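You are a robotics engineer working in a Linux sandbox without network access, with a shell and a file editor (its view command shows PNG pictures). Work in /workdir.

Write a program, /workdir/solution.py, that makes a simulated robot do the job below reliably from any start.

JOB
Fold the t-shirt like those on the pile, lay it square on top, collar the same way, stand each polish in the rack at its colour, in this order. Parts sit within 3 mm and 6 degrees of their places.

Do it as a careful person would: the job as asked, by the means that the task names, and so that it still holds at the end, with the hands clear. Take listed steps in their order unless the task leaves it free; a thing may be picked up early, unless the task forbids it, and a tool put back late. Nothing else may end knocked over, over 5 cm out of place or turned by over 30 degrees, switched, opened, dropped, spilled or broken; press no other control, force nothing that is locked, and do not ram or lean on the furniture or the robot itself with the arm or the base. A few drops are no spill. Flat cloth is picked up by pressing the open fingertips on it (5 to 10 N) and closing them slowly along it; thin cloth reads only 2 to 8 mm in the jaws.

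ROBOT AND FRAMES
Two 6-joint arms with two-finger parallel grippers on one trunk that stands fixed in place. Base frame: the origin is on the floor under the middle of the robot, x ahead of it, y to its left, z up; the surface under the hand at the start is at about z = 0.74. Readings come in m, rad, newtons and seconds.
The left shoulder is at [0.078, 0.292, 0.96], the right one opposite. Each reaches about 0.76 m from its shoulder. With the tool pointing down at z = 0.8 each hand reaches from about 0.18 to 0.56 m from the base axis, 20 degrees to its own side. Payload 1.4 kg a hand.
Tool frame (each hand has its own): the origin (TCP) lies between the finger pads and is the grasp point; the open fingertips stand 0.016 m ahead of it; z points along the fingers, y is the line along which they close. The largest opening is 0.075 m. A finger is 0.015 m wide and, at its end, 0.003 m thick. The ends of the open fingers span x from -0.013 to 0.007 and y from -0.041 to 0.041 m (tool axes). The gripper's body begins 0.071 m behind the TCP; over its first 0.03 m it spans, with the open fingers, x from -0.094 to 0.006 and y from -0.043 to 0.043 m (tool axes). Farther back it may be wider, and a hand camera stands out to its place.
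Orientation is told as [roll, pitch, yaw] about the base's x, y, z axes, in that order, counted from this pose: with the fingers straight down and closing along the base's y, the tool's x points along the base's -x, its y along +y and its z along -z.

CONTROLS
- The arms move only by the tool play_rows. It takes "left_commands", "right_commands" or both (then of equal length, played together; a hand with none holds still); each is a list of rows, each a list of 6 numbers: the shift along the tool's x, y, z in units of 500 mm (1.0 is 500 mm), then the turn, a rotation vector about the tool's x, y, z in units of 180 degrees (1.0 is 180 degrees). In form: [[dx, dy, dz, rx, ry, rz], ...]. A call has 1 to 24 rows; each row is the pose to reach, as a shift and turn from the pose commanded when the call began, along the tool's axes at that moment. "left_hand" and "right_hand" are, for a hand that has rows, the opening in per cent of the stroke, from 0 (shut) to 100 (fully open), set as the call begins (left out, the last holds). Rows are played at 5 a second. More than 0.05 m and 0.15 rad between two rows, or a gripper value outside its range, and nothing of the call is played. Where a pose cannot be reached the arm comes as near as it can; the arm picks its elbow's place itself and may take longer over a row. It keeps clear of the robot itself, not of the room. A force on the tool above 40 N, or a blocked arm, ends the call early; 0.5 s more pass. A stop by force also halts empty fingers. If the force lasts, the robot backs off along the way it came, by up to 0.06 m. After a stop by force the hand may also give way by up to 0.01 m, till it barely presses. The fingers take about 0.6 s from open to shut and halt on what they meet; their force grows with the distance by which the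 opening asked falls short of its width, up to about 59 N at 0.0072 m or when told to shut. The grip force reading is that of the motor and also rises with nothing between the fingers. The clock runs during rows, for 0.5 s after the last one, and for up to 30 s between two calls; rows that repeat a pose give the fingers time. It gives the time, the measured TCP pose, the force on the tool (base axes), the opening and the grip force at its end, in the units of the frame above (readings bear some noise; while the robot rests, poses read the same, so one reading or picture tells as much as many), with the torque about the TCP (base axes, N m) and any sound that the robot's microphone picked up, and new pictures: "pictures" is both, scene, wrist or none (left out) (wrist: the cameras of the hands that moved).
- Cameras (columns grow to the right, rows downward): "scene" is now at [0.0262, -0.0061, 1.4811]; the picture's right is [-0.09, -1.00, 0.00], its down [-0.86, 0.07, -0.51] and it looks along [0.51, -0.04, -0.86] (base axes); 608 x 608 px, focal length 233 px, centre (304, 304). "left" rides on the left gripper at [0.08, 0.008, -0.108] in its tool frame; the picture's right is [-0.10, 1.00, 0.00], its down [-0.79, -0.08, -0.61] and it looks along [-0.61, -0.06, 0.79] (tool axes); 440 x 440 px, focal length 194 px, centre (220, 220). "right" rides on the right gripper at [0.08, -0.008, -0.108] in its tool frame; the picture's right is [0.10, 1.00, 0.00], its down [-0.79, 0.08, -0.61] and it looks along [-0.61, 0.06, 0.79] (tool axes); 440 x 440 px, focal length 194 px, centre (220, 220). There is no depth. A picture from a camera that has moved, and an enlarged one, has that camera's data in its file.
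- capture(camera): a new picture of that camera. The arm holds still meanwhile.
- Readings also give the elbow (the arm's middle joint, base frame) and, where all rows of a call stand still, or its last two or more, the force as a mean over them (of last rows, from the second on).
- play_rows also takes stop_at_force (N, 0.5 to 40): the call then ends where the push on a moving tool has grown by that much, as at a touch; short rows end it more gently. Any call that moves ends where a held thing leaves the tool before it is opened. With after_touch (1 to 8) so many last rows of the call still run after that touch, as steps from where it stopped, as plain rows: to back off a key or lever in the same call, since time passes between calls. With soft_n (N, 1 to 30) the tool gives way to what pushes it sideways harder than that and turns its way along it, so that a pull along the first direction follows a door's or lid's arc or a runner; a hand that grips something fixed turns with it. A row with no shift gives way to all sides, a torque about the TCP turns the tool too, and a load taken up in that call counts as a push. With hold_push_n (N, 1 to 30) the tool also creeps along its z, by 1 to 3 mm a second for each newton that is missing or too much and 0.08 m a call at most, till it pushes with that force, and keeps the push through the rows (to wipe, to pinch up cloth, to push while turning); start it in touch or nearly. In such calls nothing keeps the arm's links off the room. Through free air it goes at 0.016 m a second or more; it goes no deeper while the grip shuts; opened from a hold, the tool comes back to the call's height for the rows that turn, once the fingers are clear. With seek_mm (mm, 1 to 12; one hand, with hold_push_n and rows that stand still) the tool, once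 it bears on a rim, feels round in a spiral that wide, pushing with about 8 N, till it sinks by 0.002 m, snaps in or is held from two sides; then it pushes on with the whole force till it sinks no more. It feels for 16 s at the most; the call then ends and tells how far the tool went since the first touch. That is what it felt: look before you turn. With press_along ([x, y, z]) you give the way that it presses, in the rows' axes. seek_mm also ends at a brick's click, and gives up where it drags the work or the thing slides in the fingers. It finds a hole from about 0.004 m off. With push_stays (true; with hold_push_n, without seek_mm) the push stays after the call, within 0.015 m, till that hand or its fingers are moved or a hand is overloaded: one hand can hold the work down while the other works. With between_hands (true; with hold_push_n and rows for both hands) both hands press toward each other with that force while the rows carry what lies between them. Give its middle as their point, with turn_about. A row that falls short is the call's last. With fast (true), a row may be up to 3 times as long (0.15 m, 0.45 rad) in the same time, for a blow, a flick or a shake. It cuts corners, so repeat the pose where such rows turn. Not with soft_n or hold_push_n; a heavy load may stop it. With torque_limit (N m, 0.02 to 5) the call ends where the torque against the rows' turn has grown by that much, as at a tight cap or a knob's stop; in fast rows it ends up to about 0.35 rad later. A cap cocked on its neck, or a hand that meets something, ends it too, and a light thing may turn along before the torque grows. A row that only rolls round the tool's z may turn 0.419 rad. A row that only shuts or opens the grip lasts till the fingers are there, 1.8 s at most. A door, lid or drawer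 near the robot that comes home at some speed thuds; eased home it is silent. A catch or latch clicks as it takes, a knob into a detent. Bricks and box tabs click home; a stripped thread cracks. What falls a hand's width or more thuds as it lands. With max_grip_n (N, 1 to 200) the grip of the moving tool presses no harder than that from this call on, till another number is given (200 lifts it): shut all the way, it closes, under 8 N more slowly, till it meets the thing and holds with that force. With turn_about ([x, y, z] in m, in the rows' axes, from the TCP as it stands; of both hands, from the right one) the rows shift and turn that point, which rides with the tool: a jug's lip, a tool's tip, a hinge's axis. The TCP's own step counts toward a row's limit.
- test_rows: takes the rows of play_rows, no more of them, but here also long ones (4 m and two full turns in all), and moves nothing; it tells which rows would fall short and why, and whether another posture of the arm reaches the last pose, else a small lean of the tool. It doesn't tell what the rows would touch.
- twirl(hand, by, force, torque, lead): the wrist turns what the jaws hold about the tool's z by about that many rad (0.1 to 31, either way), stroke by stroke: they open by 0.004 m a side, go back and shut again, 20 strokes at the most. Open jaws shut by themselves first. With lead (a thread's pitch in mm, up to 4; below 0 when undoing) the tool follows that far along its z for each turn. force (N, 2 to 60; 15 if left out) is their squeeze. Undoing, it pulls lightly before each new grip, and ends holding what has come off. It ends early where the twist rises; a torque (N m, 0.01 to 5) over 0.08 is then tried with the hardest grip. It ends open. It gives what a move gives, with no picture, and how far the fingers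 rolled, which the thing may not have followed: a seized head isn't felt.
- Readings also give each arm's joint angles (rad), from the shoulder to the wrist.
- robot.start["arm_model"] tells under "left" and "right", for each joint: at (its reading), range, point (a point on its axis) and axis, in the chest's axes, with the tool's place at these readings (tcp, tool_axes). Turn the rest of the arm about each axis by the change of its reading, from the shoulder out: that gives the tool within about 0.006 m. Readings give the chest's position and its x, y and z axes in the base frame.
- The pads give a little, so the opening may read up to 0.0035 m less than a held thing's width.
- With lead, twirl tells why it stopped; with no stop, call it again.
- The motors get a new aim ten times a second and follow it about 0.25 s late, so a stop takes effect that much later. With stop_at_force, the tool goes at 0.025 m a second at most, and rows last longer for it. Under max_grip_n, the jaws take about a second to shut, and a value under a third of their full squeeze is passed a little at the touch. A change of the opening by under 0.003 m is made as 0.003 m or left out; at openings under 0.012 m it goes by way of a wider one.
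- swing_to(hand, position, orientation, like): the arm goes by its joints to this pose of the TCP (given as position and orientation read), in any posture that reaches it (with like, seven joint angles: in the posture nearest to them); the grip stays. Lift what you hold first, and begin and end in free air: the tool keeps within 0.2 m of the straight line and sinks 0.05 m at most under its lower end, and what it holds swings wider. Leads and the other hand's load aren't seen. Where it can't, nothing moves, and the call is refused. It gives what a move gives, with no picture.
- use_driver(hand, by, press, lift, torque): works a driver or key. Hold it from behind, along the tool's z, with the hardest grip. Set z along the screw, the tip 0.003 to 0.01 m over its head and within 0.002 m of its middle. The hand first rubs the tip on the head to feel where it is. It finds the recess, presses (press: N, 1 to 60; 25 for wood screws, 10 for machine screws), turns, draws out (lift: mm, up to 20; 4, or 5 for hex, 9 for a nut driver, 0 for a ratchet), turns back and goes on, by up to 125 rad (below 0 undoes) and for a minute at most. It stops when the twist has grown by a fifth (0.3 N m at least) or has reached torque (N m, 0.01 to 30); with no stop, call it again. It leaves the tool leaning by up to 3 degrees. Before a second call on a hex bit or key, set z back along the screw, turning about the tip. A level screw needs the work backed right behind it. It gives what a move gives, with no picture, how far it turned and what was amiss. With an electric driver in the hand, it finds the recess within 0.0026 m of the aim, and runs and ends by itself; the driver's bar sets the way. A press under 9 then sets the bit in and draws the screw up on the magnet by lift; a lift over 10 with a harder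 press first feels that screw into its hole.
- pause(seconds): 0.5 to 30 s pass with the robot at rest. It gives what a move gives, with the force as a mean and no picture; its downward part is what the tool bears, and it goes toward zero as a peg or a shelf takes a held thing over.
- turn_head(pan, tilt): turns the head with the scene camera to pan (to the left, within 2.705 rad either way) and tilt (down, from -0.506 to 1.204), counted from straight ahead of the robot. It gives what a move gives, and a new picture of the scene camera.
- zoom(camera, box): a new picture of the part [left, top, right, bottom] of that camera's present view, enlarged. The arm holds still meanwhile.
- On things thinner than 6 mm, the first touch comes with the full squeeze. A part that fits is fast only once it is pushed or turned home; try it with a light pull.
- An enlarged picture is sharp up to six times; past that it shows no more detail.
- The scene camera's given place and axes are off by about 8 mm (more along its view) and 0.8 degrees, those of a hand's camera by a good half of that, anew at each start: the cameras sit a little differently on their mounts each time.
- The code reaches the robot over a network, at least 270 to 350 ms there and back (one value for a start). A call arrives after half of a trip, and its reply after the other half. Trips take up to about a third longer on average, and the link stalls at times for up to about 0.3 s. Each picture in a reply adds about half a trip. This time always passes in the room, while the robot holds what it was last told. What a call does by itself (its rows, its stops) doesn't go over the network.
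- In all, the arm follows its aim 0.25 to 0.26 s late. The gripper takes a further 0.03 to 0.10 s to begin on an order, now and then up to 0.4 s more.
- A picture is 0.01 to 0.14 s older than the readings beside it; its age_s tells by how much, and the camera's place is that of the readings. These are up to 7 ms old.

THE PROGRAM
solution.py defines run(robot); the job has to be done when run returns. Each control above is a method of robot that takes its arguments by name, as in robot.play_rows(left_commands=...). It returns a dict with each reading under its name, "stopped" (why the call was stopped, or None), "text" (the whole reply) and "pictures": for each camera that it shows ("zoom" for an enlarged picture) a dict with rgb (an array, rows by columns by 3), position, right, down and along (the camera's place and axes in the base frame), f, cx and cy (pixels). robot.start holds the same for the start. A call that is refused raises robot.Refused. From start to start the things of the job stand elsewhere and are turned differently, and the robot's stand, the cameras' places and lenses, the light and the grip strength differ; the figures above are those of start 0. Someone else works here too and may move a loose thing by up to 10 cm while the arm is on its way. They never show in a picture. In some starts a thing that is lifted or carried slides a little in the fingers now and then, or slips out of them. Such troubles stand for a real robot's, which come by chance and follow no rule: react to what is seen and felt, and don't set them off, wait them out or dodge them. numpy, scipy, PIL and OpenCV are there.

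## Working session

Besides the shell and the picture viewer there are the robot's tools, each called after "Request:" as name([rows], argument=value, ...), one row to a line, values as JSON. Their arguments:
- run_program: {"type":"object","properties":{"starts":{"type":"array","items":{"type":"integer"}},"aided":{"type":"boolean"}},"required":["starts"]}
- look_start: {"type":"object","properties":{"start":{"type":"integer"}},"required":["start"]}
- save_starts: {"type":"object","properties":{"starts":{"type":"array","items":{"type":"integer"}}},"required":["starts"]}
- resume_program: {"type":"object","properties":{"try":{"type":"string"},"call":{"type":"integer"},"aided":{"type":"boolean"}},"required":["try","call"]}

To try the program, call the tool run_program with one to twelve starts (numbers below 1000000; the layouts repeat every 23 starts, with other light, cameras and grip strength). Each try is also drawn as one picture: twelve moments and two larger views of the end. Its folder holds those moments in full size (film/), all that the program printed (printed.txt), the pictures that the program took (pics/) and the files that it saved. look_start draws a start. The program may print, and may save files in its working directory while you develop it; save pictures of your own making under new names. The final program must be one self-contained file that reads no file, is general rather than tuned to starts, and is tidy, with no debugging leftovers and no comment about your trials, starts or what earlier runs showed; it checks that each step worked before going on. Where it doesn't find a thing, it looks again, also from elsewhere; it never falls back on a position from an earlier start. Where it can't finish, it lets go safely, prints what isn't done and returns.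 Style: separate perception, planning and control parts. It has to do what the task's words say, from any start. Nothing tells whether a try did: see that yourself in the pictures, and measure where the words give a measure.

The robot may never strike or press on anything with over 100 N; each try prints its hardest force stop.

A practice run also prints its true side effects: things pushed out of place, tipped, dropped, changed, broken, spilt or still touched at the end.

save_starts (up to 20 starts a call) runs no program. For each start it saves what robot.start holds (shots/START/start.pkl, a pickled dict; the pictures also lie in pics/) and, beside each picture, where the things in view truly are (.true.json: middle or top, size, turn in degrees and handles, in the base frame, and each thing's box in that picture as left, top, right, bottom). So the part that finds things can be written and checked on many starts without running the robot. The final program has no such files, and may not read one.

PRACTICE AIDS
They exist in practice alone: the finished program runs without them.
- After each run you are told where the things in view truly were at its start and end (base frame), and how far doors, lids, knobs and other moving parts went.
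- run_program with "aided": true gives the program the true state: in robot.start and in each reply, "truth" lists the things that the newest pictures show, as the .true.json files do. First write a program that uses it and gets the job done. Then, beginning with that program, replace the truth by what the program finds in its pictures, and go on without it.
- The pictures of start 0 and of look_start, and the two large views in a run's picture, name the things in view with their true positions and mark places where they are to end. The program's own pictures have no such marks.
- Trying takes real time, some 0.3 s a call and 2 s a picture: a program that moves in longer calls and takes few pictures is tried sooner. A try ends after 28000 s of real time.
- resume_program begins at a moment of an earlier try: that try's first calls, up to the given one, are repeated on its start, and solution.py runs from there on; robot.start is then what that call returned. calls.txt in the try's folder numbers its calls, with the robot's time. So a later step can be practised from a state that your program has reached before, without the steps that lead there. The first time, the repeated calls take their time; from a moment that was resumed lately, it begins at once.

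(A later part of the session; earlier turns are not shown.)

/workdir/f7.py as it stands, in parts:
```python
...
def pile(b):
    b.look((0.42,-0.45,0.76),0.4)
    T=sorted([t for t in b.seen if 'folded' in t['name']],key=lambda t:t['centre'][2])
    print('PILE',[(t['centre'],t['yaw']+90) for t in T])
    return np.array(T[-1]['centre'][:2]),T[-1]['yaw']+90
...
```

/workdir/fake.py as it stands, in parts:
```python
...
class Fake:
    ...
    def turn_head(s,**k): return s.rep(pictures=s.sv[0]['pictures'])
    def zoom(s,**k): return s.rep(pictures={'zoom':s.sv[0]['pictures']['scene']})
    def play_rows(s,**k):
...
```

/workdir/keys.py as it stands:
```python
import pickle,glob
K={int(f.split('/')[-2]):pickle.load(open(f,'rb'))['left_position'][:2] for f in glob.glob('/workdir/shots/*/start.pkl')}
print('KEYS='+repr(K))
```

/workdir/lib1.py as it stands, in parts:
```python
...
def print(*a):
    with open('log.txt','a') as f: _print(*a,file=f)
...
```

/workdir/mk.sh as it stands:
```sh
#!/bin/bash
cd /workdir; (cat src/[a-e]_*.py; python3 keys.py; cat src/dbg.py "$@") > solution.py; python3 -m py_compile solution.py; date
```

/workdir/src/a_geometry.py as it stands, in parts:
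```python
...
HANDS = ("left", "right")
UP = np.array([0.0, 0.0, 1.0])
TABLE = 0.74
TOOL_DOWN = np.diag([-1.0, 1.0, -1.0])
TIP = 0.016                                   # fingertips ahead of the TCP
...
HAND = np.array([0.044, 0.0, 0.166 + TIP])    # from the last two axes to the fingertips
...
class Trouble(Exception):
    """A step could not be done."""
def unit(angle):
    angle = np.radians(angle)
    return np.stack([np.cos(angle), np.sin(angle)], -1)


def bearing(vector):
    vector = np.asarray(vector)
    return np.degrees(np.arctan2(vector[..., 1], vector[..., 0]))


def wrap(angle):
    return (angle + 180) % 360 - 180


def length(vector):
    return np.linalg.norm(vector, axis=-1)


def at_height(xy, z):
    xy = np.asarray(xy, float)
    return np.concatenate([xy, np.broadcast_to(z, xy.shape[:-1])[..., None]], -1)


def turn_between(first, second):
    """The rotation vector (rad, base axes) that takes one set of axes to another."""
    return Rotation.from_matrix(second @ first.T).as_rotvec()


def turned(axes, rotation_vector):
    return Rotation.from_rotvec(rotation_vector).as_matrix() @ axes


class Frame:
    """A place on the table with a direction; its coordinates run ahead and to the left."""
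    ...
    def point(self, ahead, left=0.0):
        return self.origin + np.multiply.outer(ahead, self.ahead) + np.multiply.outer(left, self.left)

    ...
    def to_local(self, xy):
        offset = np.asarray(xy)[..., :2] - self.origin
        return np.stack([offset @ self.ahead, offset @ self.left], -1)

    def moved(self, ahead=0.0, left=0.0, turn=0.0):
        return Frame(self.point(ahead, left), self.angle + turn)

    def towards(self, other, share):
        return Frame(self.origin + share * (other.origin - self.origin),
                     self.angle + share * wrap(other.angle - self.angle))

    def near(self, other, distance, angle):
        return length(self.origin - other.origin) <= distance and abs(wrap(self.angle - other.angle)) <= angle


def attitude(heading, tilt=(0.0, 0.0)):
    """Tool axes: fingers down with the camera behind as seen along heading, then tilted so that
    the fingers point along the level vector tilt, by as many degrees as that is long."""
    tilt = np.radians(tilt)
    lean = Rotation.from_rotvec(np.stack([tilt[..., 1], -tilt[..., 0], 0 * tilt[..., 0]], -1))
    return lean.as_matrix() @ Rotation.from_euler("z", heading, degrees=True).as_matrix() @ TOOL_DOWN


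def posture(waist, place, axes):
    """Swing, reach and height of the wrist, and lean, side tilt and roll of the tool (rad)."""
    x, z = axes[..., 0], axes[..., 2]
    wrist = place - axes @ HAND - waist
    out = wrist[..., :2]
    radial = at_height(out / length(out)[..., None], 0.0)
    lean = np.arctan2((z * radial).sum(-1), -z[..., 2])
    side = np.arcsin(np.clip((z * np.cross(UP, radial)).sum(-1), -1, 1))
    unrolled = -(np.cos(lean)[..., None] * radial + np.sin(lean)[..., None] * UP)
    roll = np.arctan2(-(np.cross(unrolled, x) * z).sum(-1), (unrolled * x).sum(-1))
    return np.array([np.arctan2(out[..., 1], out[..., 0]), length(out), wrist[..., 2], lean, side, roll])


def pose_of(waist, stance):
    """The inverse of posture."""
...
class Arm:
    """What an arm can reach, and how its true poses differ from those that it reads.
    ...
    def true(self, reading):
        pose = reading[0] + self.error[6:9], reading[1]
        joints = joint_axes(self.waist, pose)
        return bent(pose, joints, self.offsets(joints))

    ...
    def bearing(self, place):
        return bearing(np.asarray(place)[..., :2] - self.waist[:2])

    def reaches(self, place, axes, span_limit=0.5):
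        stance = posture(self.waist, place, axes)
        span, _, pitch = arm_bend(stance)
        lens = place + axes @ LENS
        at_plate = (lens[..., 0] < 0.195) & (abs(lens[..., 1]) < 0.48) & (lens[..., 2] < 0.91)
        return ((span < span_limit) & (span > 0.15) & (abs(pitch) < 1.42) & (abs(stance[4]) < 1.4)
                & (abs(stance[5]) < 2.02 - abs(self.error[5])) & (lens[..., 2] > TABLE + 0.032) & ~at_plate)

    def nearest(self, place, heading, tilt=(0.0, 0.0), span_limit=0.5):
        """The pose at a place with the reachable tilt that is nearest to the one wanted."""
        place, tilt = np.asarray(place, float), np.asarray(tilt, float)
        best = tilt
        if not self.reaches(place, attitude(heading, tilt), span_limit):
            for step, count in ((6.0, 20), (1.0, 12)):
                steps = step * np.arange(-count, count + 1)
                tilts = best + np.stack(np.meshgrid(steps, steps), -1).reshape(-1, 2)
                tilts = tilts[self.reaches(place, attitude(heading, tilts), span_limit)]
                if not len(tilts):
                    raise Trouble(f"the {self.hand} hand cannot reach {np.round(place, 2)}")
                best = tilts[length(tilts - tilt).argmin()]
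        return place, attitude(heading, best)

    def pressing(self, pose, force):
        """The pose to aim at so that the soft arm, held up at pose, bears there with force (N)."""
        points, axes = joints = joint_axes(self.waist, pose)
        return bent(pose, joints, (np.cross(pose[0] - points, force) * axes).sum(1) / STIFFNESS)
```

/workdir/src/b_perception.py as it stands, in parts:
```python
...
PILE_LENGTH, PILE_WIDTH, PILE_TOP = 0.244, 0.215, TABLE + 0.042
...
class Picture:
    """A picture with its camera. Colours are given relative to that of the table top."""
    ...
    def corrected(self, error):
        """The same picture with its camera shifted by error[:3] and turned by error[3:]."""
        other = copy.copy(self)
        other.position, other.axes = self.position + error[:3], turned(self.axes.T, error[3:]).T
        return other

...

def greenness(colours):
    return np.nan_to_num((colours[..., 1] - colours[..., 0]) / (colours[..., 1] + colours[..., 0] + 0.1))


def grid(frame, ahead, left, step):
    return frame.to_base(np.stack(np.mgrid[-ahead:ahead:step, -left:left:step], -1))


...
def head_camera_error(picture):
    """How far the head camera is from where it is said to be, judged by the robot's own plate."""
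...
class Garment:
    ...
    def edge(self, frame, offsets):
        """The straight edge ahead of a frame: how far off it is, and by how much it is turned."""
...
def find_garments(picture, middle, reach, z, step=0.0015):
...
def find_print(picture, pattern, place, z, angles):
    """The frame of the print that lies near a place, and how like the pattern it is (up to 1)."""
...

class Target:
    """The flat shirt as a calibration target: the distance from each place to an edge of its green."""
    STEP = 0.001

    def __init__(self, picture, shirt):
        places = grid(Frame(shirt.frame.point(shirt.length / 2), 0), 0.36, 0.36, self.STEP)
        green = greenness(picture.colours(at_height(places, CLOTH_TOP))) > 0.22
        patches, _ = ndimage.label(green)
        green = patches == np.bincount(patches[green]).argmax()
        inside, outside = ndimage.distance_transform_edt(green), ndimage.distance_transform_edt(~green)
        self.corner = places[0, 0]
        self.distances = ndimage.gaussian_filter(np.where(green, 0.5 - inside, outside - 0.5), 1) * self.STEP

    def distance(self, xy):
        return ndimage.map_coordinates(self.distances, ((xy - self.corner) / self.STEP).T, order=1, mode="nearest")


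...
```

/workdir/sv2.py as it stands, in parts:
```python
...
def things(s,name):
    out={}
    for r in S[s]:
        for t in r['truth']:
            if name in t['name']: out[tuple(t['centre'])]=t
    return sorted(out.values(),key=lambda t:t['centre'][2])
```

View /workdir/m0.png

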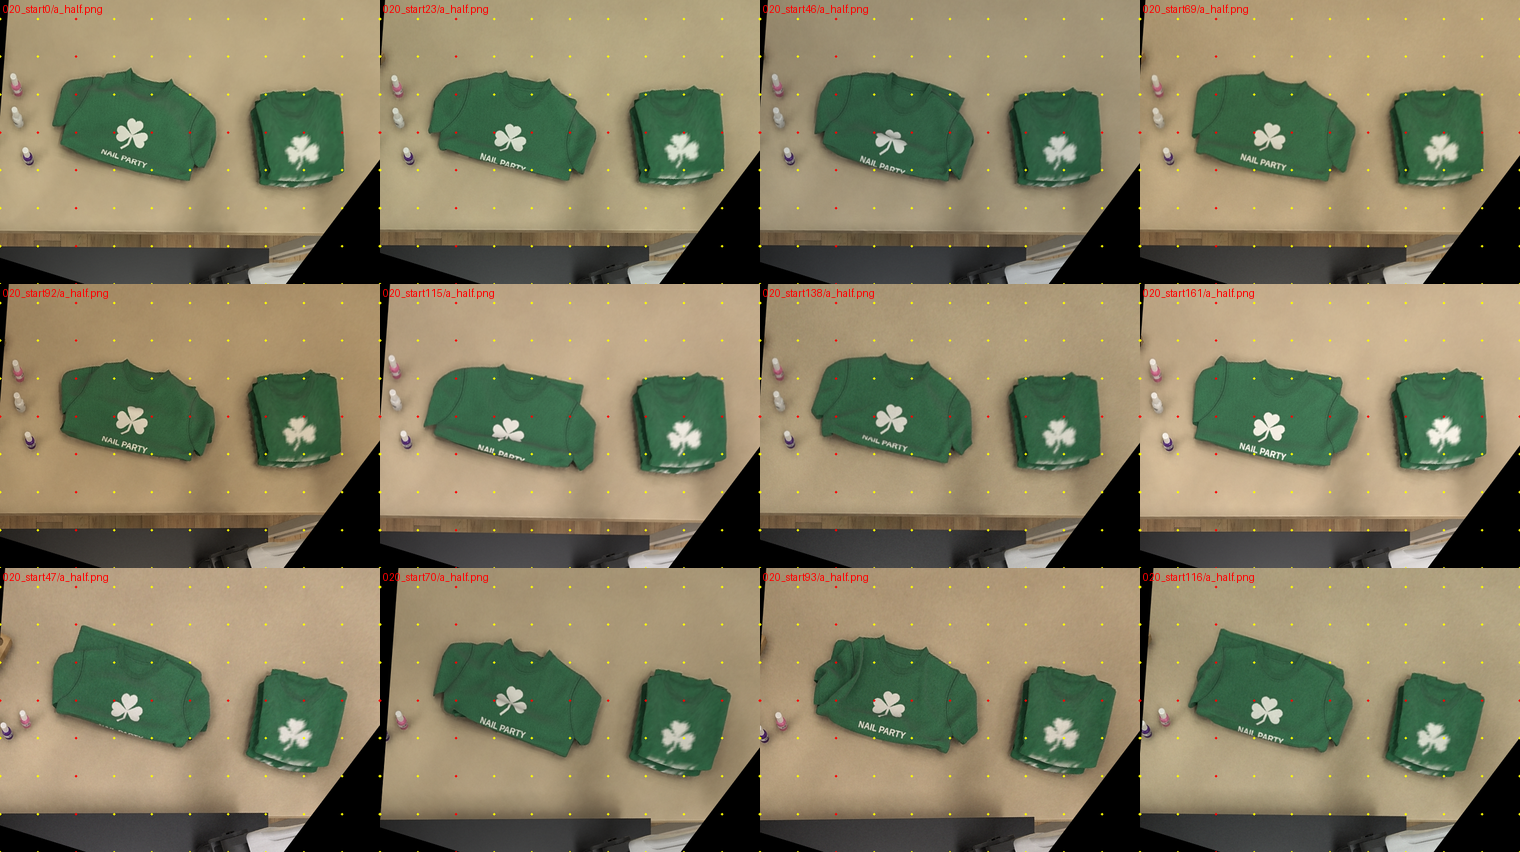

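View /workdir/m.png

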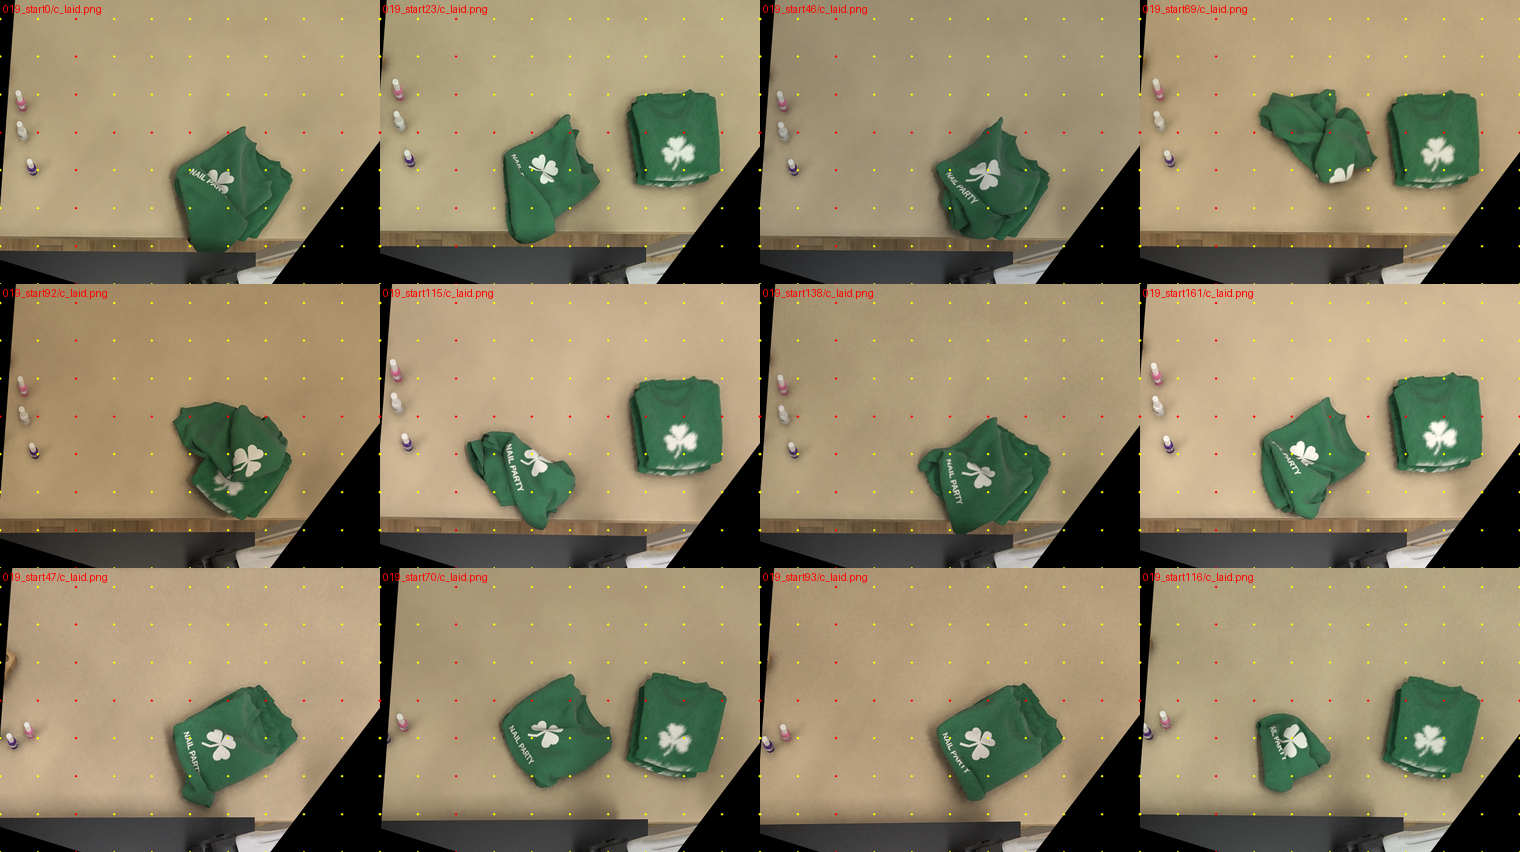

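```bash
cd /workdir; python3 - <<'EOF'
import re
s=open('src/a_geometry.py').read()
old=s[s.index('def attitude('):s.index('def posture(')]
new='''def tilted(axes, tilt):
    """Axes after the fingers have swung along the level vector tilt, by as many degrees as that is long."""
    tilt = np.radians(tilt)
    return turned(axes, np.stack([tilt[..., 1], -tilt[..., 0], 0 * tilt[..., 0]], -1))


def attitude(heading, tilt=(0.0, 0.0)):
    """Tool axes: fingers down with the camera behind as seen along heading, then tilted."""
    return tilted(turned(TOOL_DOWN, np.multiply.outer(np.radians(heading), UP)), tilt)


def raised(pose, height):
    return pose[0] + height * UP, pose[1]


def backed(pose, distance):
    return pose[0] - distance * pose[1][:, 2], pose[1]


def at_plate(lens):
    """Whether a hand camera would meet the plate that the robot's arms stand on."""
    return (lens[..., 0] < 0.195) & (abs(lens[..., 1]) < 0.48) & (lens[..., 2] < 0.91)


'''
s=s.replace(old,new)
s=s.replace('''    return Rotation.from_rotvec(rotation_vector).as_matrix() @ axes
''','''    rotations = Rotation.from_rotvec(np.reshape(rotation_vector, (-1, 3))).as_matrix()
    return rotations.reshape(np.shape(rotation_vector) + (3,)) @ axes
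''')
old=s[s.index('        at_plate = (lens'):s.index('    def pressing(')]
new='''        return ((span < span_limit) & (span > 0.15) & (abs(pitch) < 1.42) & (abs(stance[4]) < 1.4)
                & (abs(stance[5]) < 2.02 - abs(self.error[5])) & (lens[..., 2] > TABLE + 0.032) & ~at_plate(lens))

    def nearest(self, place, axes, span_limit=0.5):
        """The reachable pose at a place that is tilted least from the axes wanted."""
        place, best = np.asarray(place, float), np.zeros(2)
        if not self.reaches(place, axes, span_limit):
            for step, count in ((6.0, 20), (1.0, 12)):
                steps = step * np.arange(-count, count + 1)
                tilts = best + np.stack(np.meshgrid(steps, steps), -1).reshape(-1, 2)
                tilts = tilts[self.reaches(place, tilted(axes, tilts), span_limit)]
                if not len(tilts):
                    raise Trouble(f"the {self.hand} hand cannot reach {np.round(place, 2)}")
                best = tilts[length(tilts).argmin()]
        return place, tilted(axes, best)

'''
s=s.replace(old,new)
s=s.replace("    wrist = place - axes @ HAND - waist\n    out = wrist[..., :2]","    wrist = place - axes @ HAND - waist\n    out = wrist[..., :2]")
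s=s.replace("    return np.array([np.arctan2(out[..., 1], out[..., 0]), length(out), wrist[..., 2], lean, side, roll])","    return np.array([np.arctan2(out[..., 1], out[..., 0]), length(out), wrist[..., 2], lean, side, roll])")
open('src/a_geometry.py','w').write(s)

s=open('src/b_perception.py').read()
s=s.replace('''def greenness(colours):''','''def table_colour(data):
    """The colour that the table top has in a camera's picture."""
    colours = Picture(data).colours(at_height(grid(Frame((0.53, -0.1), 0), 0.28, 0.55, 0.01), TABLE)).reshape(-1, 3)
    return np.median(colours[(colours[:, 0] > 0.95 * colours[:, 1]) & (colours[:, 0] > 90)], 0)


def greenness(colours):''')
s=s.replace('''class Target:''','''def half_folded(picture, shirt, expected):
    """The frame of the shirt after its first fold, the likeness of its print, and its length."""
    z = TABLE + 0.008
    garments = find_garments(picture, expected.origin, (0.36, 0.3), z)
    garment = min(garments, key=lambda g: length(g.emblem - expected.origin), default=None)
    if garment is None:
        raise Trouble("the half-folded shirt is not in sight")
    emblem, likeness = find_print(picture, shirt.pattern, garment.emblem, z, expected.angle + np.arange(-30, 31, 6))
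    distance, turn = garment.edge(emblem.moved(turn=180), np.arange(-0.13, 0.131, 0.01))
    fold = emblem.moved(-distance, 0, turn)
    fold = fold.moved(0, fold.to_local(emblem.origin)[1] - shirt.emblem[1])
    return fold.moved(PILE_LENGTH / 2), likeness, np.nanmax(garment.ends(fold, np.arange(-0.1, 0.101, 0.01)))


class Target:''')
open('src/b_perception.py','w').write(s)
EOF
cat > src/c_planning.py <<'EOF'


# ======================================================================================
# Planning
# ======================================================================================
PARKED = {"left": ((0.36, 0.50, 0.93), attitude(34, 10 * unit(34))),
          "right": ((0.16, -0.64, 0.93), attitude(-74, 5 * unit(-74)))}
CALIBRATION_VIEWS = {  # place, heading, tilt and its direction: the shirt is seen from all of them
    "left": [((0.36, 0.05, 0.90), -45, 0, 0), ((0.30, 0.12, 1.05), -40, 12, -40), ((0.33, -0.1, 0.84), 0, 15, -55),
             ((0.5, -0.12, 0.84), -45, 42, -45), ((0.58, 0.05, 0.86), -100, 22, -30)],
    "right": [((0.36, -0.2, 0.90), 20, 0, 0), ((0.45, 0.0, 0.86), -50, 5, 35), ((0.55, -0.1, 0.84), 22, 30, 22),
              ((0.6, -0.28, 0.86), 90, 15, 0), ((0.30, -0.25, 1.05), 20, 12, 20)]}
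HALF_FOLD_PLACE = Frame((0.50, -0.065), 72)   # within both hands' reach, as is the pile's place beside it
PILE_STAGE = Frame((0.418, -0.35), 82)


def by_hand(steps):
    return {hand: [step[hand] for step in steps] for hand in steps[0]}


class HalfFold:
    """Both hands pinch the shirt's waist, lift it so that its halves hang back to back, and lay it down."""
    OPENING, INSET, WAIST_LINE, HANG, TAUT = 0.05, 0.035, 0.245, 0.265, 0.002

    def __init__(self, models, shirt, goal):
        self.models, self.goal = models, goal
        self.line, self.spread = shirt.frame.moved(self.WAIST_LINE), shirt.width / 2 - self.INSET

    def hands(self, line, height, taut=TAUT, lean=0.0):
        poses = {}
        for hand, side in zip(HANDS, (1, -1)):
            place = at_height(line.point(0, side * (self.spread + taut)), TABLE + height)
            axes = attitude(line.angle - 90, lean * line.ahead * (hand == "right"))
            poses[hand] = self.models[hand].nearest(place, axes, 0.495)
        return poses

    def pinch(self):
        return self.hands(self.line, 0.002, taut=0.0)

    def lift(self):
        top, start = self.line.moved(0.06), self.goal.moved(PILE_LENGTH / 2)
        return by_hand([self.hands(self.line.towards(top, t), 0.03 + 0.27 * t) for t in (0.1, 0.4, 0.7, 1)]
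                       + [self.hands(Frame(top.towards(start, t * t).origin, top.towards(start, t).angle), 0.3)
                          for t in np.linspace(0.125, 1, 8)])

    def lay(self):
        return by_hand([self.hands(self.goal.moved(PILE_LENGTH * (0.5 - t)), self.HANG + (0.012 - self.HANG) * t,
                                   lean=28 * t) for t in np.linspace(0, 1, 9)])


class SideFold:
    """Both hands pinch the half-folded shirt along its left fold line and lift it, so that the left
    side hangs behind the rest. Lowered onto the pile in a zigzag, the right side goes under first."""
    OPENING, LINE, GRIPS, TAUT = 0.072, 0.11, {"left": 0.08, "right": -0.10}, 0.003
    HANG, RAMP, OVERSHOOT, BULGE, END, LEAN, TOE_IN = 0.38, 0.206, 0.0, 0.0, (0.092, 0.015), 20, 20

    def __init__(self, models, half, pile):
        self.models, self.line, self.pile = models, half.moved(0, self.LINE), pile

    def hands(self, line, z, carried=1.0, lean=0.0):
        poses = {}
        for hand, side in zip(HANDS, (1, -1)):
            place = at_height(line.point(self.GRIPS[hand] + side * self.TAUT * (carried > 0)), z)
            heading = line.angle + (180 if hand == "left" else -10 * carried)
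            axes = attitude(heading, -side * self.TOE_IN * line.ahead - lean * line.left)
            poses[hand] = self.models[hand].nearest(place, axes, 0.503 if hand == "left" else 0.495)
        return poses

    def over_pile(self, left, height, lean=0.0):
        return self.hands(self.pile.moved(0, left), PILE_TOP + height, lean=lean)

    def pinch(self):
        return self.hands(self.line, TABLE + 0.004, carried=0.0)

    def lift(self):
        top, start = self.line.moved(0, -0.08), self.pile.moved(0, self.HANG - self.RAMP - PILE_WIDTH / 2)
        rise = PILE_TOP + self.HANG - TABLE
        return by_hand([self.hands(self.line.towards(top, t), TABLE + rise * t, 0.01) for t in (0.1, 0.3, 0.5, 0.7, 0.9)]
                       + [self.hands(top.towards(start, t), TABLE + rise, t) for t in (0.25, 0.5, 0.75, 1)])

    def lay(self):
        bend = np.array([-PILE_WIDTH / 2 - self.OVERSHOOT, self.RAMP - self.OVERSHOOT])
        there = [bend + t * (self.HANG - bend[1]) for t in (0.75, 0.5, 0.25, 0)]
        back = [(*(bend + t * (self.END - bend) + self.BULGE * np.sin(np.pi * t)), self.LEAN * t)
                for t in np.linspace(0.1, 1, 10)]
        return by_hand([self.over_pile(*step) for step in there + back])


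class Pusher:
    """Plans how the open fingertips push the pile by its sides.

    Pushed by two fingers, the pile follows them along an arc. An arc is a row of three numbers:
    the side (the push runs at that many right angles to the collar), the turn and the chord.
    """
    LEVER_SQUARED, TIGHTEST, STANDOFF, CLEARANCE = 0.0067, 0.09, 0.03, 0.007

    def __init__(self, arm, loaded, table_edge, keep_out=None):
        self.arm, self.table_edge, self.keep_out = arm, table_edge, keep_out
        stances = np.array([(turn, tilt, side_tilt) for side_tilt in (0, -3.5, 3.5, -7, 7, -13, 13)
                            for turn, tilts in ((180, (4, -1, -6, -12, -18, -25)), (0, (30, 25, 20))) for tilt in tilts])
        overhang = np.where(stances[:, 0] > 0, 4, 30) - stances[:, 1]   # by how much the finger leans over the pile
        costs = 0.003 * (1 + loaded) * overhang + 0.0005 * stances[:, 2] ** 2
        usable = [i for i in costs.argsort() if not (loaded and overhang[i] > 16)]
        self.stances, self.costs = stances[usable], np.r_[costs[usable], np.inf]
        contacts = arm.waist[:2] + np.arange(0.15, 0.75, 0.01)[:, None, None] * unit(0)
        self.reachable = np.stack([arm.reaches(*self.pose(contacts, np.arange(0, 360, 3), stance), 0.497)
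                                   for stance in self.stances], -1)

    @staticmethod
    def opening(stance):
        return min(0.075, 0.009 / max(0.01, np.sin(np.radians(abs(stance[2])))))

    def pose(self, contact, direction, stance):
        turn, tilt, side_tilt = stance
        along = unit(direction)
        axes = turned(attitude(direction + turn, tilt * along), at_height(along, 0.0) * np.radians(side_tilt))
        behind = 0.007 + 0.025 * np.tan(np.radians(max(0, -tilt))) if turn else 0.011
        height = self.CLEARANCE + self.opening(stance) / 2 * np.sin(np.radians(abs(side_tilt)))
        return at_height(contact - behind * along, TABLE + height), axes

    @staticmethod
    def pushed(centre, angle, arc, share=1.0):
        """Where the pile is after a share of an arc."""
        side, turn, chord = np.moveaxis(arc, -1, 0)
        chord = chord * share * np.sinc(turn * share / 360) / np.sinc(turn / 360)
        return centre + chord[..., None] * unit(angle + 90 * side + turn * share / 2), angle + turn * share

    def contact(self, centre, angle, arc, standoff=0.0):
        """Where the fingers bear on the pile, and the direction in which they push."""
        side, turn, chord = np.moveaxis(arc, -1, 0)
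        depth = np.where(side % 2, PILE_WIDTH, PILE_LENGTH) / 2
        room = np.where(side % 2, PILE_LENGTH, PILE_WIDTH) / 2 - 0.058
        offset = np.clip(-self.LEVER_SQUARED * 2 * np.sin(np.radians(turn / 2)) / np.maximum(chord, 1e-3), -room, room)
        direction = angle + 90 * side
        return centre - (depth + standoff)[..., None] * unit(direction) + offset[..., None] * unit(direction + 90), direction

    def possible(self, arcs):
        return (abs(arcs[..., 1]) < 100) & (arcs[..., 2] >= 2 * self.TIGHTEST * abs(np.sin(np.radians(arcs[..., 1] / 2))))

    def single_arcs(self, pile, goal, distance, angle):
        side, turn = np.mgrid[:4, -0.6:0.6:7j].reshape(2, -1)
        turn = wrap(goal.angle - pile.angle) + angle * turn
        chord = unit(pile.angle + 90 * side + turn / 2) @ (goal.origin - pile.origin)
        arcs = np.c_[side, turn, np.maximum(chord, 0.002 + 2 * self.TIGHTEST * abs(np.sin(np.radians(turn / 2))))]
        misses = length(self.pushed(pile.origin, pile.angle, arcs)[0] - goal.origin)
        return arcs[misses < 0.7 * distance, None]

    def arc_pairs(self, centre, angle, goal, step):
        """All pairs of arcs that end on the goal."""
        first_side, second_side, first_turn = np.mgrid[:4, :4, -96:97:step].reshape(3, -1)
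        second_turn = wrap(goal.angle - angle) - first_turn
        first, second = angle + 90 * first_side + first_turn / 2, angle + first_turn + 90 * second_side + second_turn / 2
        sine, shift = np.sin(np.radians(second - first)) + 1e-9, goal.origin - centre
        pairs = np.stack([np.c_[first_side, first_turn, unit(second - 90) @ shift / sine],
                          np.c_[second_side, second_turn, unit(first + 90) @ shift / sine]], 1)
        return pairs[self.possible(pairs).all(1) & (abs(sine) > 0.1) & (pairs[..., 2].sum(1) < 0.5)]

    def rated(self, pile, plans):
        """The cost of each of some plans with equally many arcs, and the stance for its first arc."""
        centre, angle, costs, choices = pile.origin, pile.angle, 0.0, []
        for arc in np.moveaxis(plans, 1, 0):
            usable, off_limits = True, 0.0
            for share, standoff in ((0, self.STANDOFF), (0, 0), (0.33, 0), (0.67, 0), (1, 0)):
                middle, heading = self.pushed(centre, angle, arc, share)
                contact, direction = self.contact(middle, heading, arc, standoff)
                out = contact - self.arm.waist[:2]
                usable = usable & self.reachable[np.clip(np.rint(100 * length(out) - 15), 0, 59).astype(int),
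                                                 np.rint((direction - bearing(out)) / 3).astype(int) % 120]
                usable &= ~at_plate(at_height(contact - 0.14 * unit(direction), TABLE))[:, None] | (self.stances[:, 0] > 0)
                off_limits = np.maximum(off_limits, self.trespass(middle, heading, contact) if share else 0)
            choices.append(np.where(usable.any(1), usable.argmax(1), -1))
            costs = costs + 0.06 + arc[:, 2] + 0.0006 * abs(arc[:, 1]) + self.costs[choices[-1]] + 10 * off_limits
            centre, angle = middle, heading
        return costs, choices[0]

    def trespass(self, centre, angle, contact):
        """How far the pile comes too near the table's edges, or it or the fingers the shirt."""
        worst = np.maximum(0, np.maximum(self.table_edge + 0.12 - centre[:, 0], -0.635 - centre[:, 1]))
        if self.keep_out:
            slant = abs(unit(angle - self.keep_out.angle)) @ [PILE_LENGTH / 2, PILE_WIDTH / 2]
            worst = np.maximum(worst, self.keep_out.to_local(centre)[:, 0] + slant)
            worst = np.maximum(worst, self.keep_out.to_local(contact)[:, 0] + 0.04)
        return worst

    def next_push(self, pile, goal, distance, angle):
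        """The first push of the cheapest plan: the fingers' poses, their opening and where the pile will be."""
        detours = np.array([(side, turn, chord) for side in range(4) for turn in range(-60, 61, 15)
                            for chord in (0.03, 0.06, 0.1, 0.15)])
        triples = [np.insert(self.arc_pairs(*self.pushed(pile.origin, pile.angle, arc), goal, 6), 0, arc, 1)
                   for arc in detours[self.possible(detours)]]
        options = []
        for plans in (self.single_arcs(pile, goal, distance, angle), self.arc_pairs(pile.origin, pile.angle, goal, 1.5),
                      np.concatenate(triples)):
            if len(plans):
                costs, choices = self.rated(pile, plans)
                options.append((costs.min(), plans[costs.argmin()], self.stances[choices[costs.argmin()]]))
        cost, plan, stance = min(options, key=lambda option: option[0])
        if cost == np.inf:
            raise Trouble("the pile cannot be pushed to where it is needed")
        arc = plan[0]
        most = min(1.0, 0.07 / arc[2]) if self.opening(stance) < 0.06 else 1.0
        shares = np.linspace(0, most, 2 + int(most * max(arc[2] / 0.02, abs(arc[1]) / 6)))
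        contacts = [self.contact(pile.origin, pile.angle, arc, self.STANDOFF)]
        contacts += [self.contact(*self.pushed(pile.origin, pile.angle, arc, share), arc) for share in shares]
        contacts += [self.contact(*self.pushed(pile.origin, pile.angle, arc, most), arc, self.STANDOFF)]
        self.last_plan = cost, plan, stance
        return ([self.pose(*contact, stance) for contact in contacts], self.opening(stance),
                Frame(*self.pushed(pile.origin, pile.angle, arc, most)))
EOF
cat > src/d_control.py <<'EOF'


# ======================================================================================
# Control
# ======================================================================================
FULL_OPENING = 0.075
LONGEST_ROW, WIDEST_ROW, ROWS_A_CALL = 0.046, 0.14, 24


class Arms:
    """Moves the hands through true poses and keeps track of what they were last told."""

    def __init__(self, robot):
        self.robot, self.reply = robot, robot.start
        self.models = {hand: Arm(hand) for hand in HANDS}
        self.told = {hand: self.reading(hand) for hand in HANDS}

    def reading(self, hand):
        axes = Rotation.from_euler("xyz", self.reply[hand + "_orientation"]).as_matrix() @ TOOL_DOWN
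        return np.array(self.reply[hand + "_position"]) + TIP * axes[:, 2], axes

    def pose(self, hand):
        return self.models[hand].true(self.reading(hand))

    def aim(self, hand):
        return self.models[hand].true(self.told[hand])

    def gap(self, hand):
        return self.reply[hand + "_finger_gap"]

    def squeeze(self, hand):
        return self.reply[hand + "_finger_force"]

    def rows(self, hand, readings):
        start, frame = backed(self.told[hand], TIP)
        return [np.r_[frame.T @ (backed(reading, TIP)[0] - start) / 0.5,
                      Rotation.from_matrix(frame.T @ reading[1]).as_rotvec() / np.pi].tolist() for reading in readings]

    def play(self, readings, opening=None, **options):
        """One call, with one row for each pose as the arms read it. Tells whether it ran to its end."""
        for hand in readings:
            options[hand + "_commands"] = self.rows(hand, readings[hand])
            if opening is not None:
                options[hand + "_hand"] = float(np.clip(100 * opening / FULL_OPENING, 0, 100))
        self.reply = self.robot.play_rows(**options)
        done = not self.reply["stopped"] and "out of reach" not in self.reply["text"]
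        for hand in readings:
            self.told[hand] = readings[hand][-1] if done else self.reading(hand)
        return done

    def between(self, way, step):
        """Fills in a way of poses for one hand or two, so that no row is too long."""
        rows = {hand: [self.told[hand]] for hand in way}
        for poses in zip(*way.values()):
            goals = {hand: self.models[hand].reading(pose) for hand, pose in zip(way, poses)}
            legs = {hand: (goals[hand][0] - rows[hand][-1][0], turn_between(rows[hand][-1][1], goals[hand][1]))
                    for hand in way}
            count = int(np.ceil(max(1e-6, *(max(length(shift) / step, length(turn) / WIDEST_ROW,
                                                (length(shift) + TIP * length(turn)) / 0.0495)
                                            for shift, turn in legs.values()))))
            for hand, (shift, turn) in legs.items():
                place, axes = rows[hand][-1]
                rows[hand] += [(place + shift * i / count, turned(axes, turn * i / count)) for i in range(1, count + 1)]
        return {hand: rows[hand][1:] for hand in way}

    def follow(self, way, step=LONGEST_ROW, opening=None, pictures=None, **options):
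        """Goes straight from pose to pose. Tells whether it got to the last one."""
        rows = self.between(way, step)
        count = len(next(iter(rows.values())))
        for first in range(0, count, ROWS_A_CALL):
            if pictures and first + ROWS_A_CALL >= count:
                options["pictures"] = pictures
            part = {hand: rows[hand][first:first + ROWS_A_CALL] for hand in rows}
            if not self.play(part, opening if first == 0 else None, **options):
                return False
        return True

    def swing(self, goals):
        """The way to goals on which the arms turn about their upright axes."""
        waists = {hand: self.models[hand].waist for hand in goals}
        ends = {hand: (posture(waists[hand], *self.aim(hand)), posture(waists[hand], *goals[hand])) for hand in goals}

        def way(count):
            return {hand: [pose_of(waists[hand], start + (end - start) * i / count) for i in range(count + 1)]
                    for hand, (start, end) in ends.items()}

        pace = max(max(length(a[0] - b[0]) / LONGEST_ROW, length(turn_between(a[1], b[1])) / WIDEST_ROW)
                   for poses in way(8).values() for a, b in zip(poses, poses[1:]))
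        return {hand: poses[1:] for hand, poses in way(int(8.5 * pace) + 1).items()}

    def travel(self, goals, opening=None, then=None, **options):
        """Swings to goals through free air and goes straight on through the poses in then."""
        for group in [goals] + [{hand: goals[hand]} for hand in goals] * 2:
            way = self.swing(group)
            onward = then if then and group is goals else dict.fromkeys(way, [])
            if self.follow({hand: way[hand] + onward[hand] for hand in way}, opening=opening, **options):
                if group is goals:
                    return
                if all(length(self.aim(hand)[0] - goals[hand][0]) < 0.005 for hand in goals):
                    if not then or self.follow(then, **options):
                        return
        raise Trouble("an arm could not get to where it was sent")

    def stay(self, hands, rows=1, opening=None, **options):
        return self.play({hand: [self.told[hand]] * rows for hand in hands}, opening, **options)

    def press(self, poses, force, rows=3):
        """Brings the fingertips down on whatever lies at poses and bears on it with force (N)."""
        return self.follow({hand: [raised(pose, 0.005)] + [self.models[hand].pressing(pose, -force * UP)] * rows
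                            for hand, pose in poses.items()}, step=0.02)

    def park(self, *hands):
        self.travel({hand: self.models[hand].nearest(*PARKED[hand]) for hand in hands})


class Head:
    """Takes pictures of the table with the head camera."""

    def __init__(self, robot):
        self.robot = robot
        data = robot.turn_head(pan=-0.15, tilt=1.05)["pictures"]["scene"]
        self.colour = table_colour(data)
        self.error = head_camera_error(Picture(data, self.colour))
        self.whole = Picture(data, self.colour).corrected(self.error)

    def look(self, middle, reach):
        """An enlarged picture of the table within reach of a place."""
        pixels = self.whole.pixels(at_height(np.asarray(middle) + reach * unit(np.arange(0, 360, 30)), TABLE + 0.02))
        size = self.whole.rgb.shape[0]
        half = int(min(np.ptp(pixels, axis=0).max(), size) / 2)
        column, row = np.clip((pixels.min(0) + pixels.max(0)) / 2, half, size - half).astype(int).tolist()
        reply = self.robot.zoom(camera="scene", box=[column - half, row - half, column + half, row + half])
        return Picture(reply["pictures"]["zoom"], self.colour).corrected(self.error)
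EOF
cat > t8.py <<'EOF'
import numpy as np,time,sv2
from solution import *
arm=Arm('right'); ko=HALF_FOLD_PLACE.moved(-0.122-0.012)
for s in range(23):
    T=sv2.things(s,'folded')
    if not T: print(s,'no truth'); continue
    home=Frame(T[-1]['centre'],T[-1]['yaw']+90); edge=sv2.S[s][0]['truth'][0]['own_corners'][0][0]-0.03
    print(s,home,round(edge,3))
    for loaded,a,b in ((0,home,PILE_STAGE),(1,PILE_STAGE,home)):
        t0=time.time(); P=Pusher(arm,loaded,edge,None if loaded else ko); t1=time.time(); out=[]
        try:
            for i in range(6):
                if a.near(b,0.008,3): break
                poses,w,a=P.next_push(a,b,0.008,3); c,pl,st=P.last_plan
                out.append(f"{c:.2f} {int(pl[0][0])}/{pl[0][1]:.0f}/{pl[0][2]:.3f} {st.tolist()}{'' if all(arm.reaches(*p,0.505) for p in poses) else '!!'}")
        except Trouble as e: out.append(str(e))
        print('    ',f'{t1-t0:.1f} {time.time()-t1:.1f}',*out,sep=' | ')
EOF
./mk.sh; python3 t8.py
```

```text
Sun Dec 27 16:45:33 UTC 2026
0 F(0.4720,-0.5700,5.0) 0.234
     | 0.2 0.2 | 0.74 1/-15/0.030 [180.0, -25.0, 0.0] | 0.55 1/69/0.166 [180.0, -25.0, -13.0] | 0.41 1/39/0.101 [180.0, -25.0, -7.0] | 0.11 0/22/0.040 [180.0, 4.0, 0.0]
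     | 0.1 0.1 | 0.41 2/-36/0.059 [180.0, 4.0, 0.0] | 0.27 3/-39/0.185 [0.0, 30.0, 0.0]
1 F(0.4250,-0.5690,-12.0) 0.184
     | 0.2 0.1 | 0.50 1/52/0.163 [180.0, -18.0, -7.0] | 0.15 0/40/0.069 [180.0, 4.0, 0.0]
     | 0.1 0.1 | 0.41 2/-42/0.068 [180.0, 4.0, 0.0]!! | 0.25 3/-50/0.165 [0.0, 30.0, 0.0]
2 F(0.4170,-0.5610,-3.0) 0.234
     | 0.2 0.1 | 0.49 1/36/0.153 [180.0, -25.0, 0.0] | 0.16 0/47/0.075 [180.0, 4.0, 0.0]
     | 0.1 0.1 | 0.40 2/-48/0.078 [180.0, 4.0, 0.0]!! | 0.23 3/-35/0.150 [180.0, 4.0, 0.0]
3 F(0.4400,-0.5970,-6.0) 0.234
     | 0.2 0.1 | 0.61 1/45/0.196 [180.0, -25.0, -13.0] | 0.45 1/28/0.128 [180.0, -25.0, -3.5] | 0.15 0/42/0.067 [180.0, 4.0, 0.0]
     | 0.1 0.1 | 0.44 2/-44/0.067 [180.0, 4.0, 0.0]!! | 0.28 3/-43/0.197 [0.0, 30.0, 0.0]
4 F(0.4320,-0.6160,-15.0) 0.184
     | 0.2 0.1 | 0.63 1/56/0.212 [180.0, -25.0, -13.0] | 0.47 1/36/0.147 [180.0, -25.0, -3.5] | 0.15 0/41/0.066 [180.0, 4.0, 0.0]
     | 0.1 0.1 | 0.46 2/-42/0.066 [180.0, 4.0, 0.0]!! | 0.30 3/-53/0.213 [0.0, 30.0, 0.0]
5 F(0.4550,-0.5780,-29.0) 0.184
     | 0.1 0.1 | 0.53 1/87/0.199 [180.0, -25.0, -7.0] | 0.11 0/22/0.038 [180.0, 4.0, 0.0]
     | 0.1 0.1 | 0.54 2/-30/0.060 [180.0, 4.0, 0.0] | 0.40 3/-72/0.195 [0.0, 30.0, 0.0] | 0.11 1/-8/0.016 [180.0, 4.0, -7.0]
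6 F(0.4000,-0.5620,-18.0) 0.184
     | 0.2 0.1 | 0.48 1/52/0.150 [180.0, -18.0, -3.5] | 0.16 0/46/0.075 [180.0, 4.0, 0.0]
     | 0.1 0.1 | 0.40 2/-48/0.074 [180.0, 4.0, 0.0]!! | 0.24 3/-50/0.151 [180.0, 4.0, 0.0]
7 F(0.4060,-0.5630,23.0) 0.184
     | 0.2 0.2 | 0.49 1/0/0.138 [180.0, -25.0, 0.0] | 0.20 0/57/0.108 [180.0, 4.0, 0.0]
     | 0.1 0.1 | 0.40 2/-58/0.109 [180.0, 4.0, 0.0] | 0.20 3/0/0.137 [0.0, 30.0, 0.0]
8 F(0.4370,-0.6200,2.0) 0.234
     | 0.2 0.1 | 0.79 1/-30/0.060 [180.0, -25.0, -3.5] | 0.50 1/86/0.181 [180.0, -18.0, -7.0] | 0.11 0/23/0.039 [180.0, 4.0, 0.0]
     | 0.1 0.1 | 0.46 2/-50/0.081 [180.0, 4.0, 0.0]!! | 0.29 3/-29/0.212 [0.0, 30.0, 0.0]
9 no truth
10 F(0.4460,-0.4910,8.0) 0.234
     | 0.2 0.1 | 0.41 1/40/0.106 [180.0, -25.0, 0.0] | 0.13 0/32/0.053 [180.0, 4.0, 0.0]
     | 0.1 0.1 | 0.32 2/-33/0.053 [180.0, 4.0, 0.0] | 0.19 3/-39/0.105 [0.0, 30.0, 0.0]
11 F(0.4820,-0.5740,31.0) 0.184
     | 0.1 0.1 | 0.89 2/15/0.100 [180.0, -25.0, 7.0] | 0.59 0/72/0.206 [180.0, -18.0, -7.0] | 0.19 0/-34/0.083 [180.0, -6.0, 0.0]
     | 0.1 0.1 | 0.42 2/-48/0.074 [180.0, 4.0, 0.0]!! | 0.25 3/-1/0.192 [0.0, 30.0, 0.0]
12 F(0.4020,-0.5610,2.0) 0.184
     | 0.2 0.1 | 0.47 1/24/0.145 [180.0, -18.0, -3.5] | 0.18 0/54/0.087 [180.0, 4.0, 0.0]
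     | 0.1 0.1 | 0.40 2/-56/0.088 [180.0, 4.0, 0.0]!! | 0.22 3/-23/0.144 [180.0, 4.0, 0.0]
13 F(0.4340,-0.4880,4.0) 0.234
     | 0.2 0.1 | 0.39 1/42/0.096 [180.0, -18.0, -3.5] | 0.14 0/34/0.056 [180.0, 4.0, 0.0]
     | 0.1 0.1 | 0.32 2/-36/0.056 [180.0, 4.0, 0.0] | 0.18 3/-40/0.096 [0.0, 30.0, 0.0]
14 no truth
15 F(0.4100,-0.5410,-13.0) 0.184
     | 0.2 0.1 | 0.45 1/51/0.131 [180.0, -18.0, -3.5] | 0.16 0/42/0.073 [180.0, 4.0, 0.0]
     | 0.1 0.1 | 0.38 2/-45/0.070 [180.0, 4.0, 0.0]!! | 0.22 3/-48/0.133 [180.0, 4.0, 0.0]
16 F(0.3930,-0.5300,-12.0) 0.184
     | 0.2 0.1 | 0.41 1/44/0.114 [180.0, -6.0, -3.5] | 0.17 0/49/0.081 [180.0, 4.0, 0.0]
     | 0.1 0.1 | 0.37 2/-51/0.080 [180.0, 4.0, 0.0]!! | 0.20 3/-41/0.115 [180.0, 4.0, 0.0]
17 F(0.4800,-0.5700,2.0) 0.234
     | 0.2 0.1 | 0.66 1/-18/0.106 [180.0, -25.0, -7.0] | 0.37 1/96/0.137 [180.0, -25.0, -7.0]
     | 0.1 0.1 | 0.41 2/-32/0.054 [180.0, 4.0, 0.0] | 0.28 3/-47/0.190 [0.0, 30.0, 0.0]
18 F(0.4180,-0.5420,4.0) 0.184
     | 0.2 0.1 | 0.45 1/28/0.134 [180.0, -18.0, -3.5] | 0.17 0/48/0.077 [180.0, 4.0, 0.0]
     | 0.1 0.1 | 0.38 2/-50/0.077 [180.0, 4.0, 0.0]!! | 0.21 3/-27/0.134 [180.0, 4.0, 0.0]
19 F(0.4450,-0.5460,10.0) 0.234
     | 0.2 0.1 | 0.49 1/28/0.149 [180.0, -25.0, -7.0] | 0.15 0/42/0.069 [180.0, 4.0, 0.0]
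     | 0.1 0.1 | 0.38 2/-44/0.069 [180.0, 4.0, 0.0]!! | 0.23 3/-27/0.149 [0.0, 30.0, 0.0]
20 F(0.3970,-0.5370,4.0) 0.184
     | 0.2 0.1 | 0.43 1/21/0.121 [180.0, -12.0, -3.5] | 0.18 0/55/0.086 [180.0, 4.0, 0.0]
     | 0.1 0.1 | 0.37 2/-36/0.126 [180.0, 4.0, 0.0] | 0.17 3/-41/0.081 [0.0, 30.0, 0.0]
21 F(0.3520,-0.5040,-1.0) 0.184
     | 0.2 0.1 | 0.35 1/15/0.072 [180.0, 4.0, 0.0] | 0.21 0/66/0.111 [180.0, 4.0, 0.0]
     | 0.1 0.1 | 0.35 2/-54/0.134 [180.0, 4.0, 0.0] | 0.12 3/-27/0.046 [180.0, 4.0, 0.0]
22 F(0.4440,-0.5560,-4.0) 0.184
     | 0.2 0.1 | 0.51 1/48/0.160 [180.0, -25.0, -7.0] | 0.14 0/36/0.063 [180.0, 4.0, 0.0]
     | 0.1 0.1 | 0.39 2/-39/0.061 [180.0, 4.0, 0.0]!! | 0.25 3/-45/0.162 [0.0, 30.0, 0.0]
```

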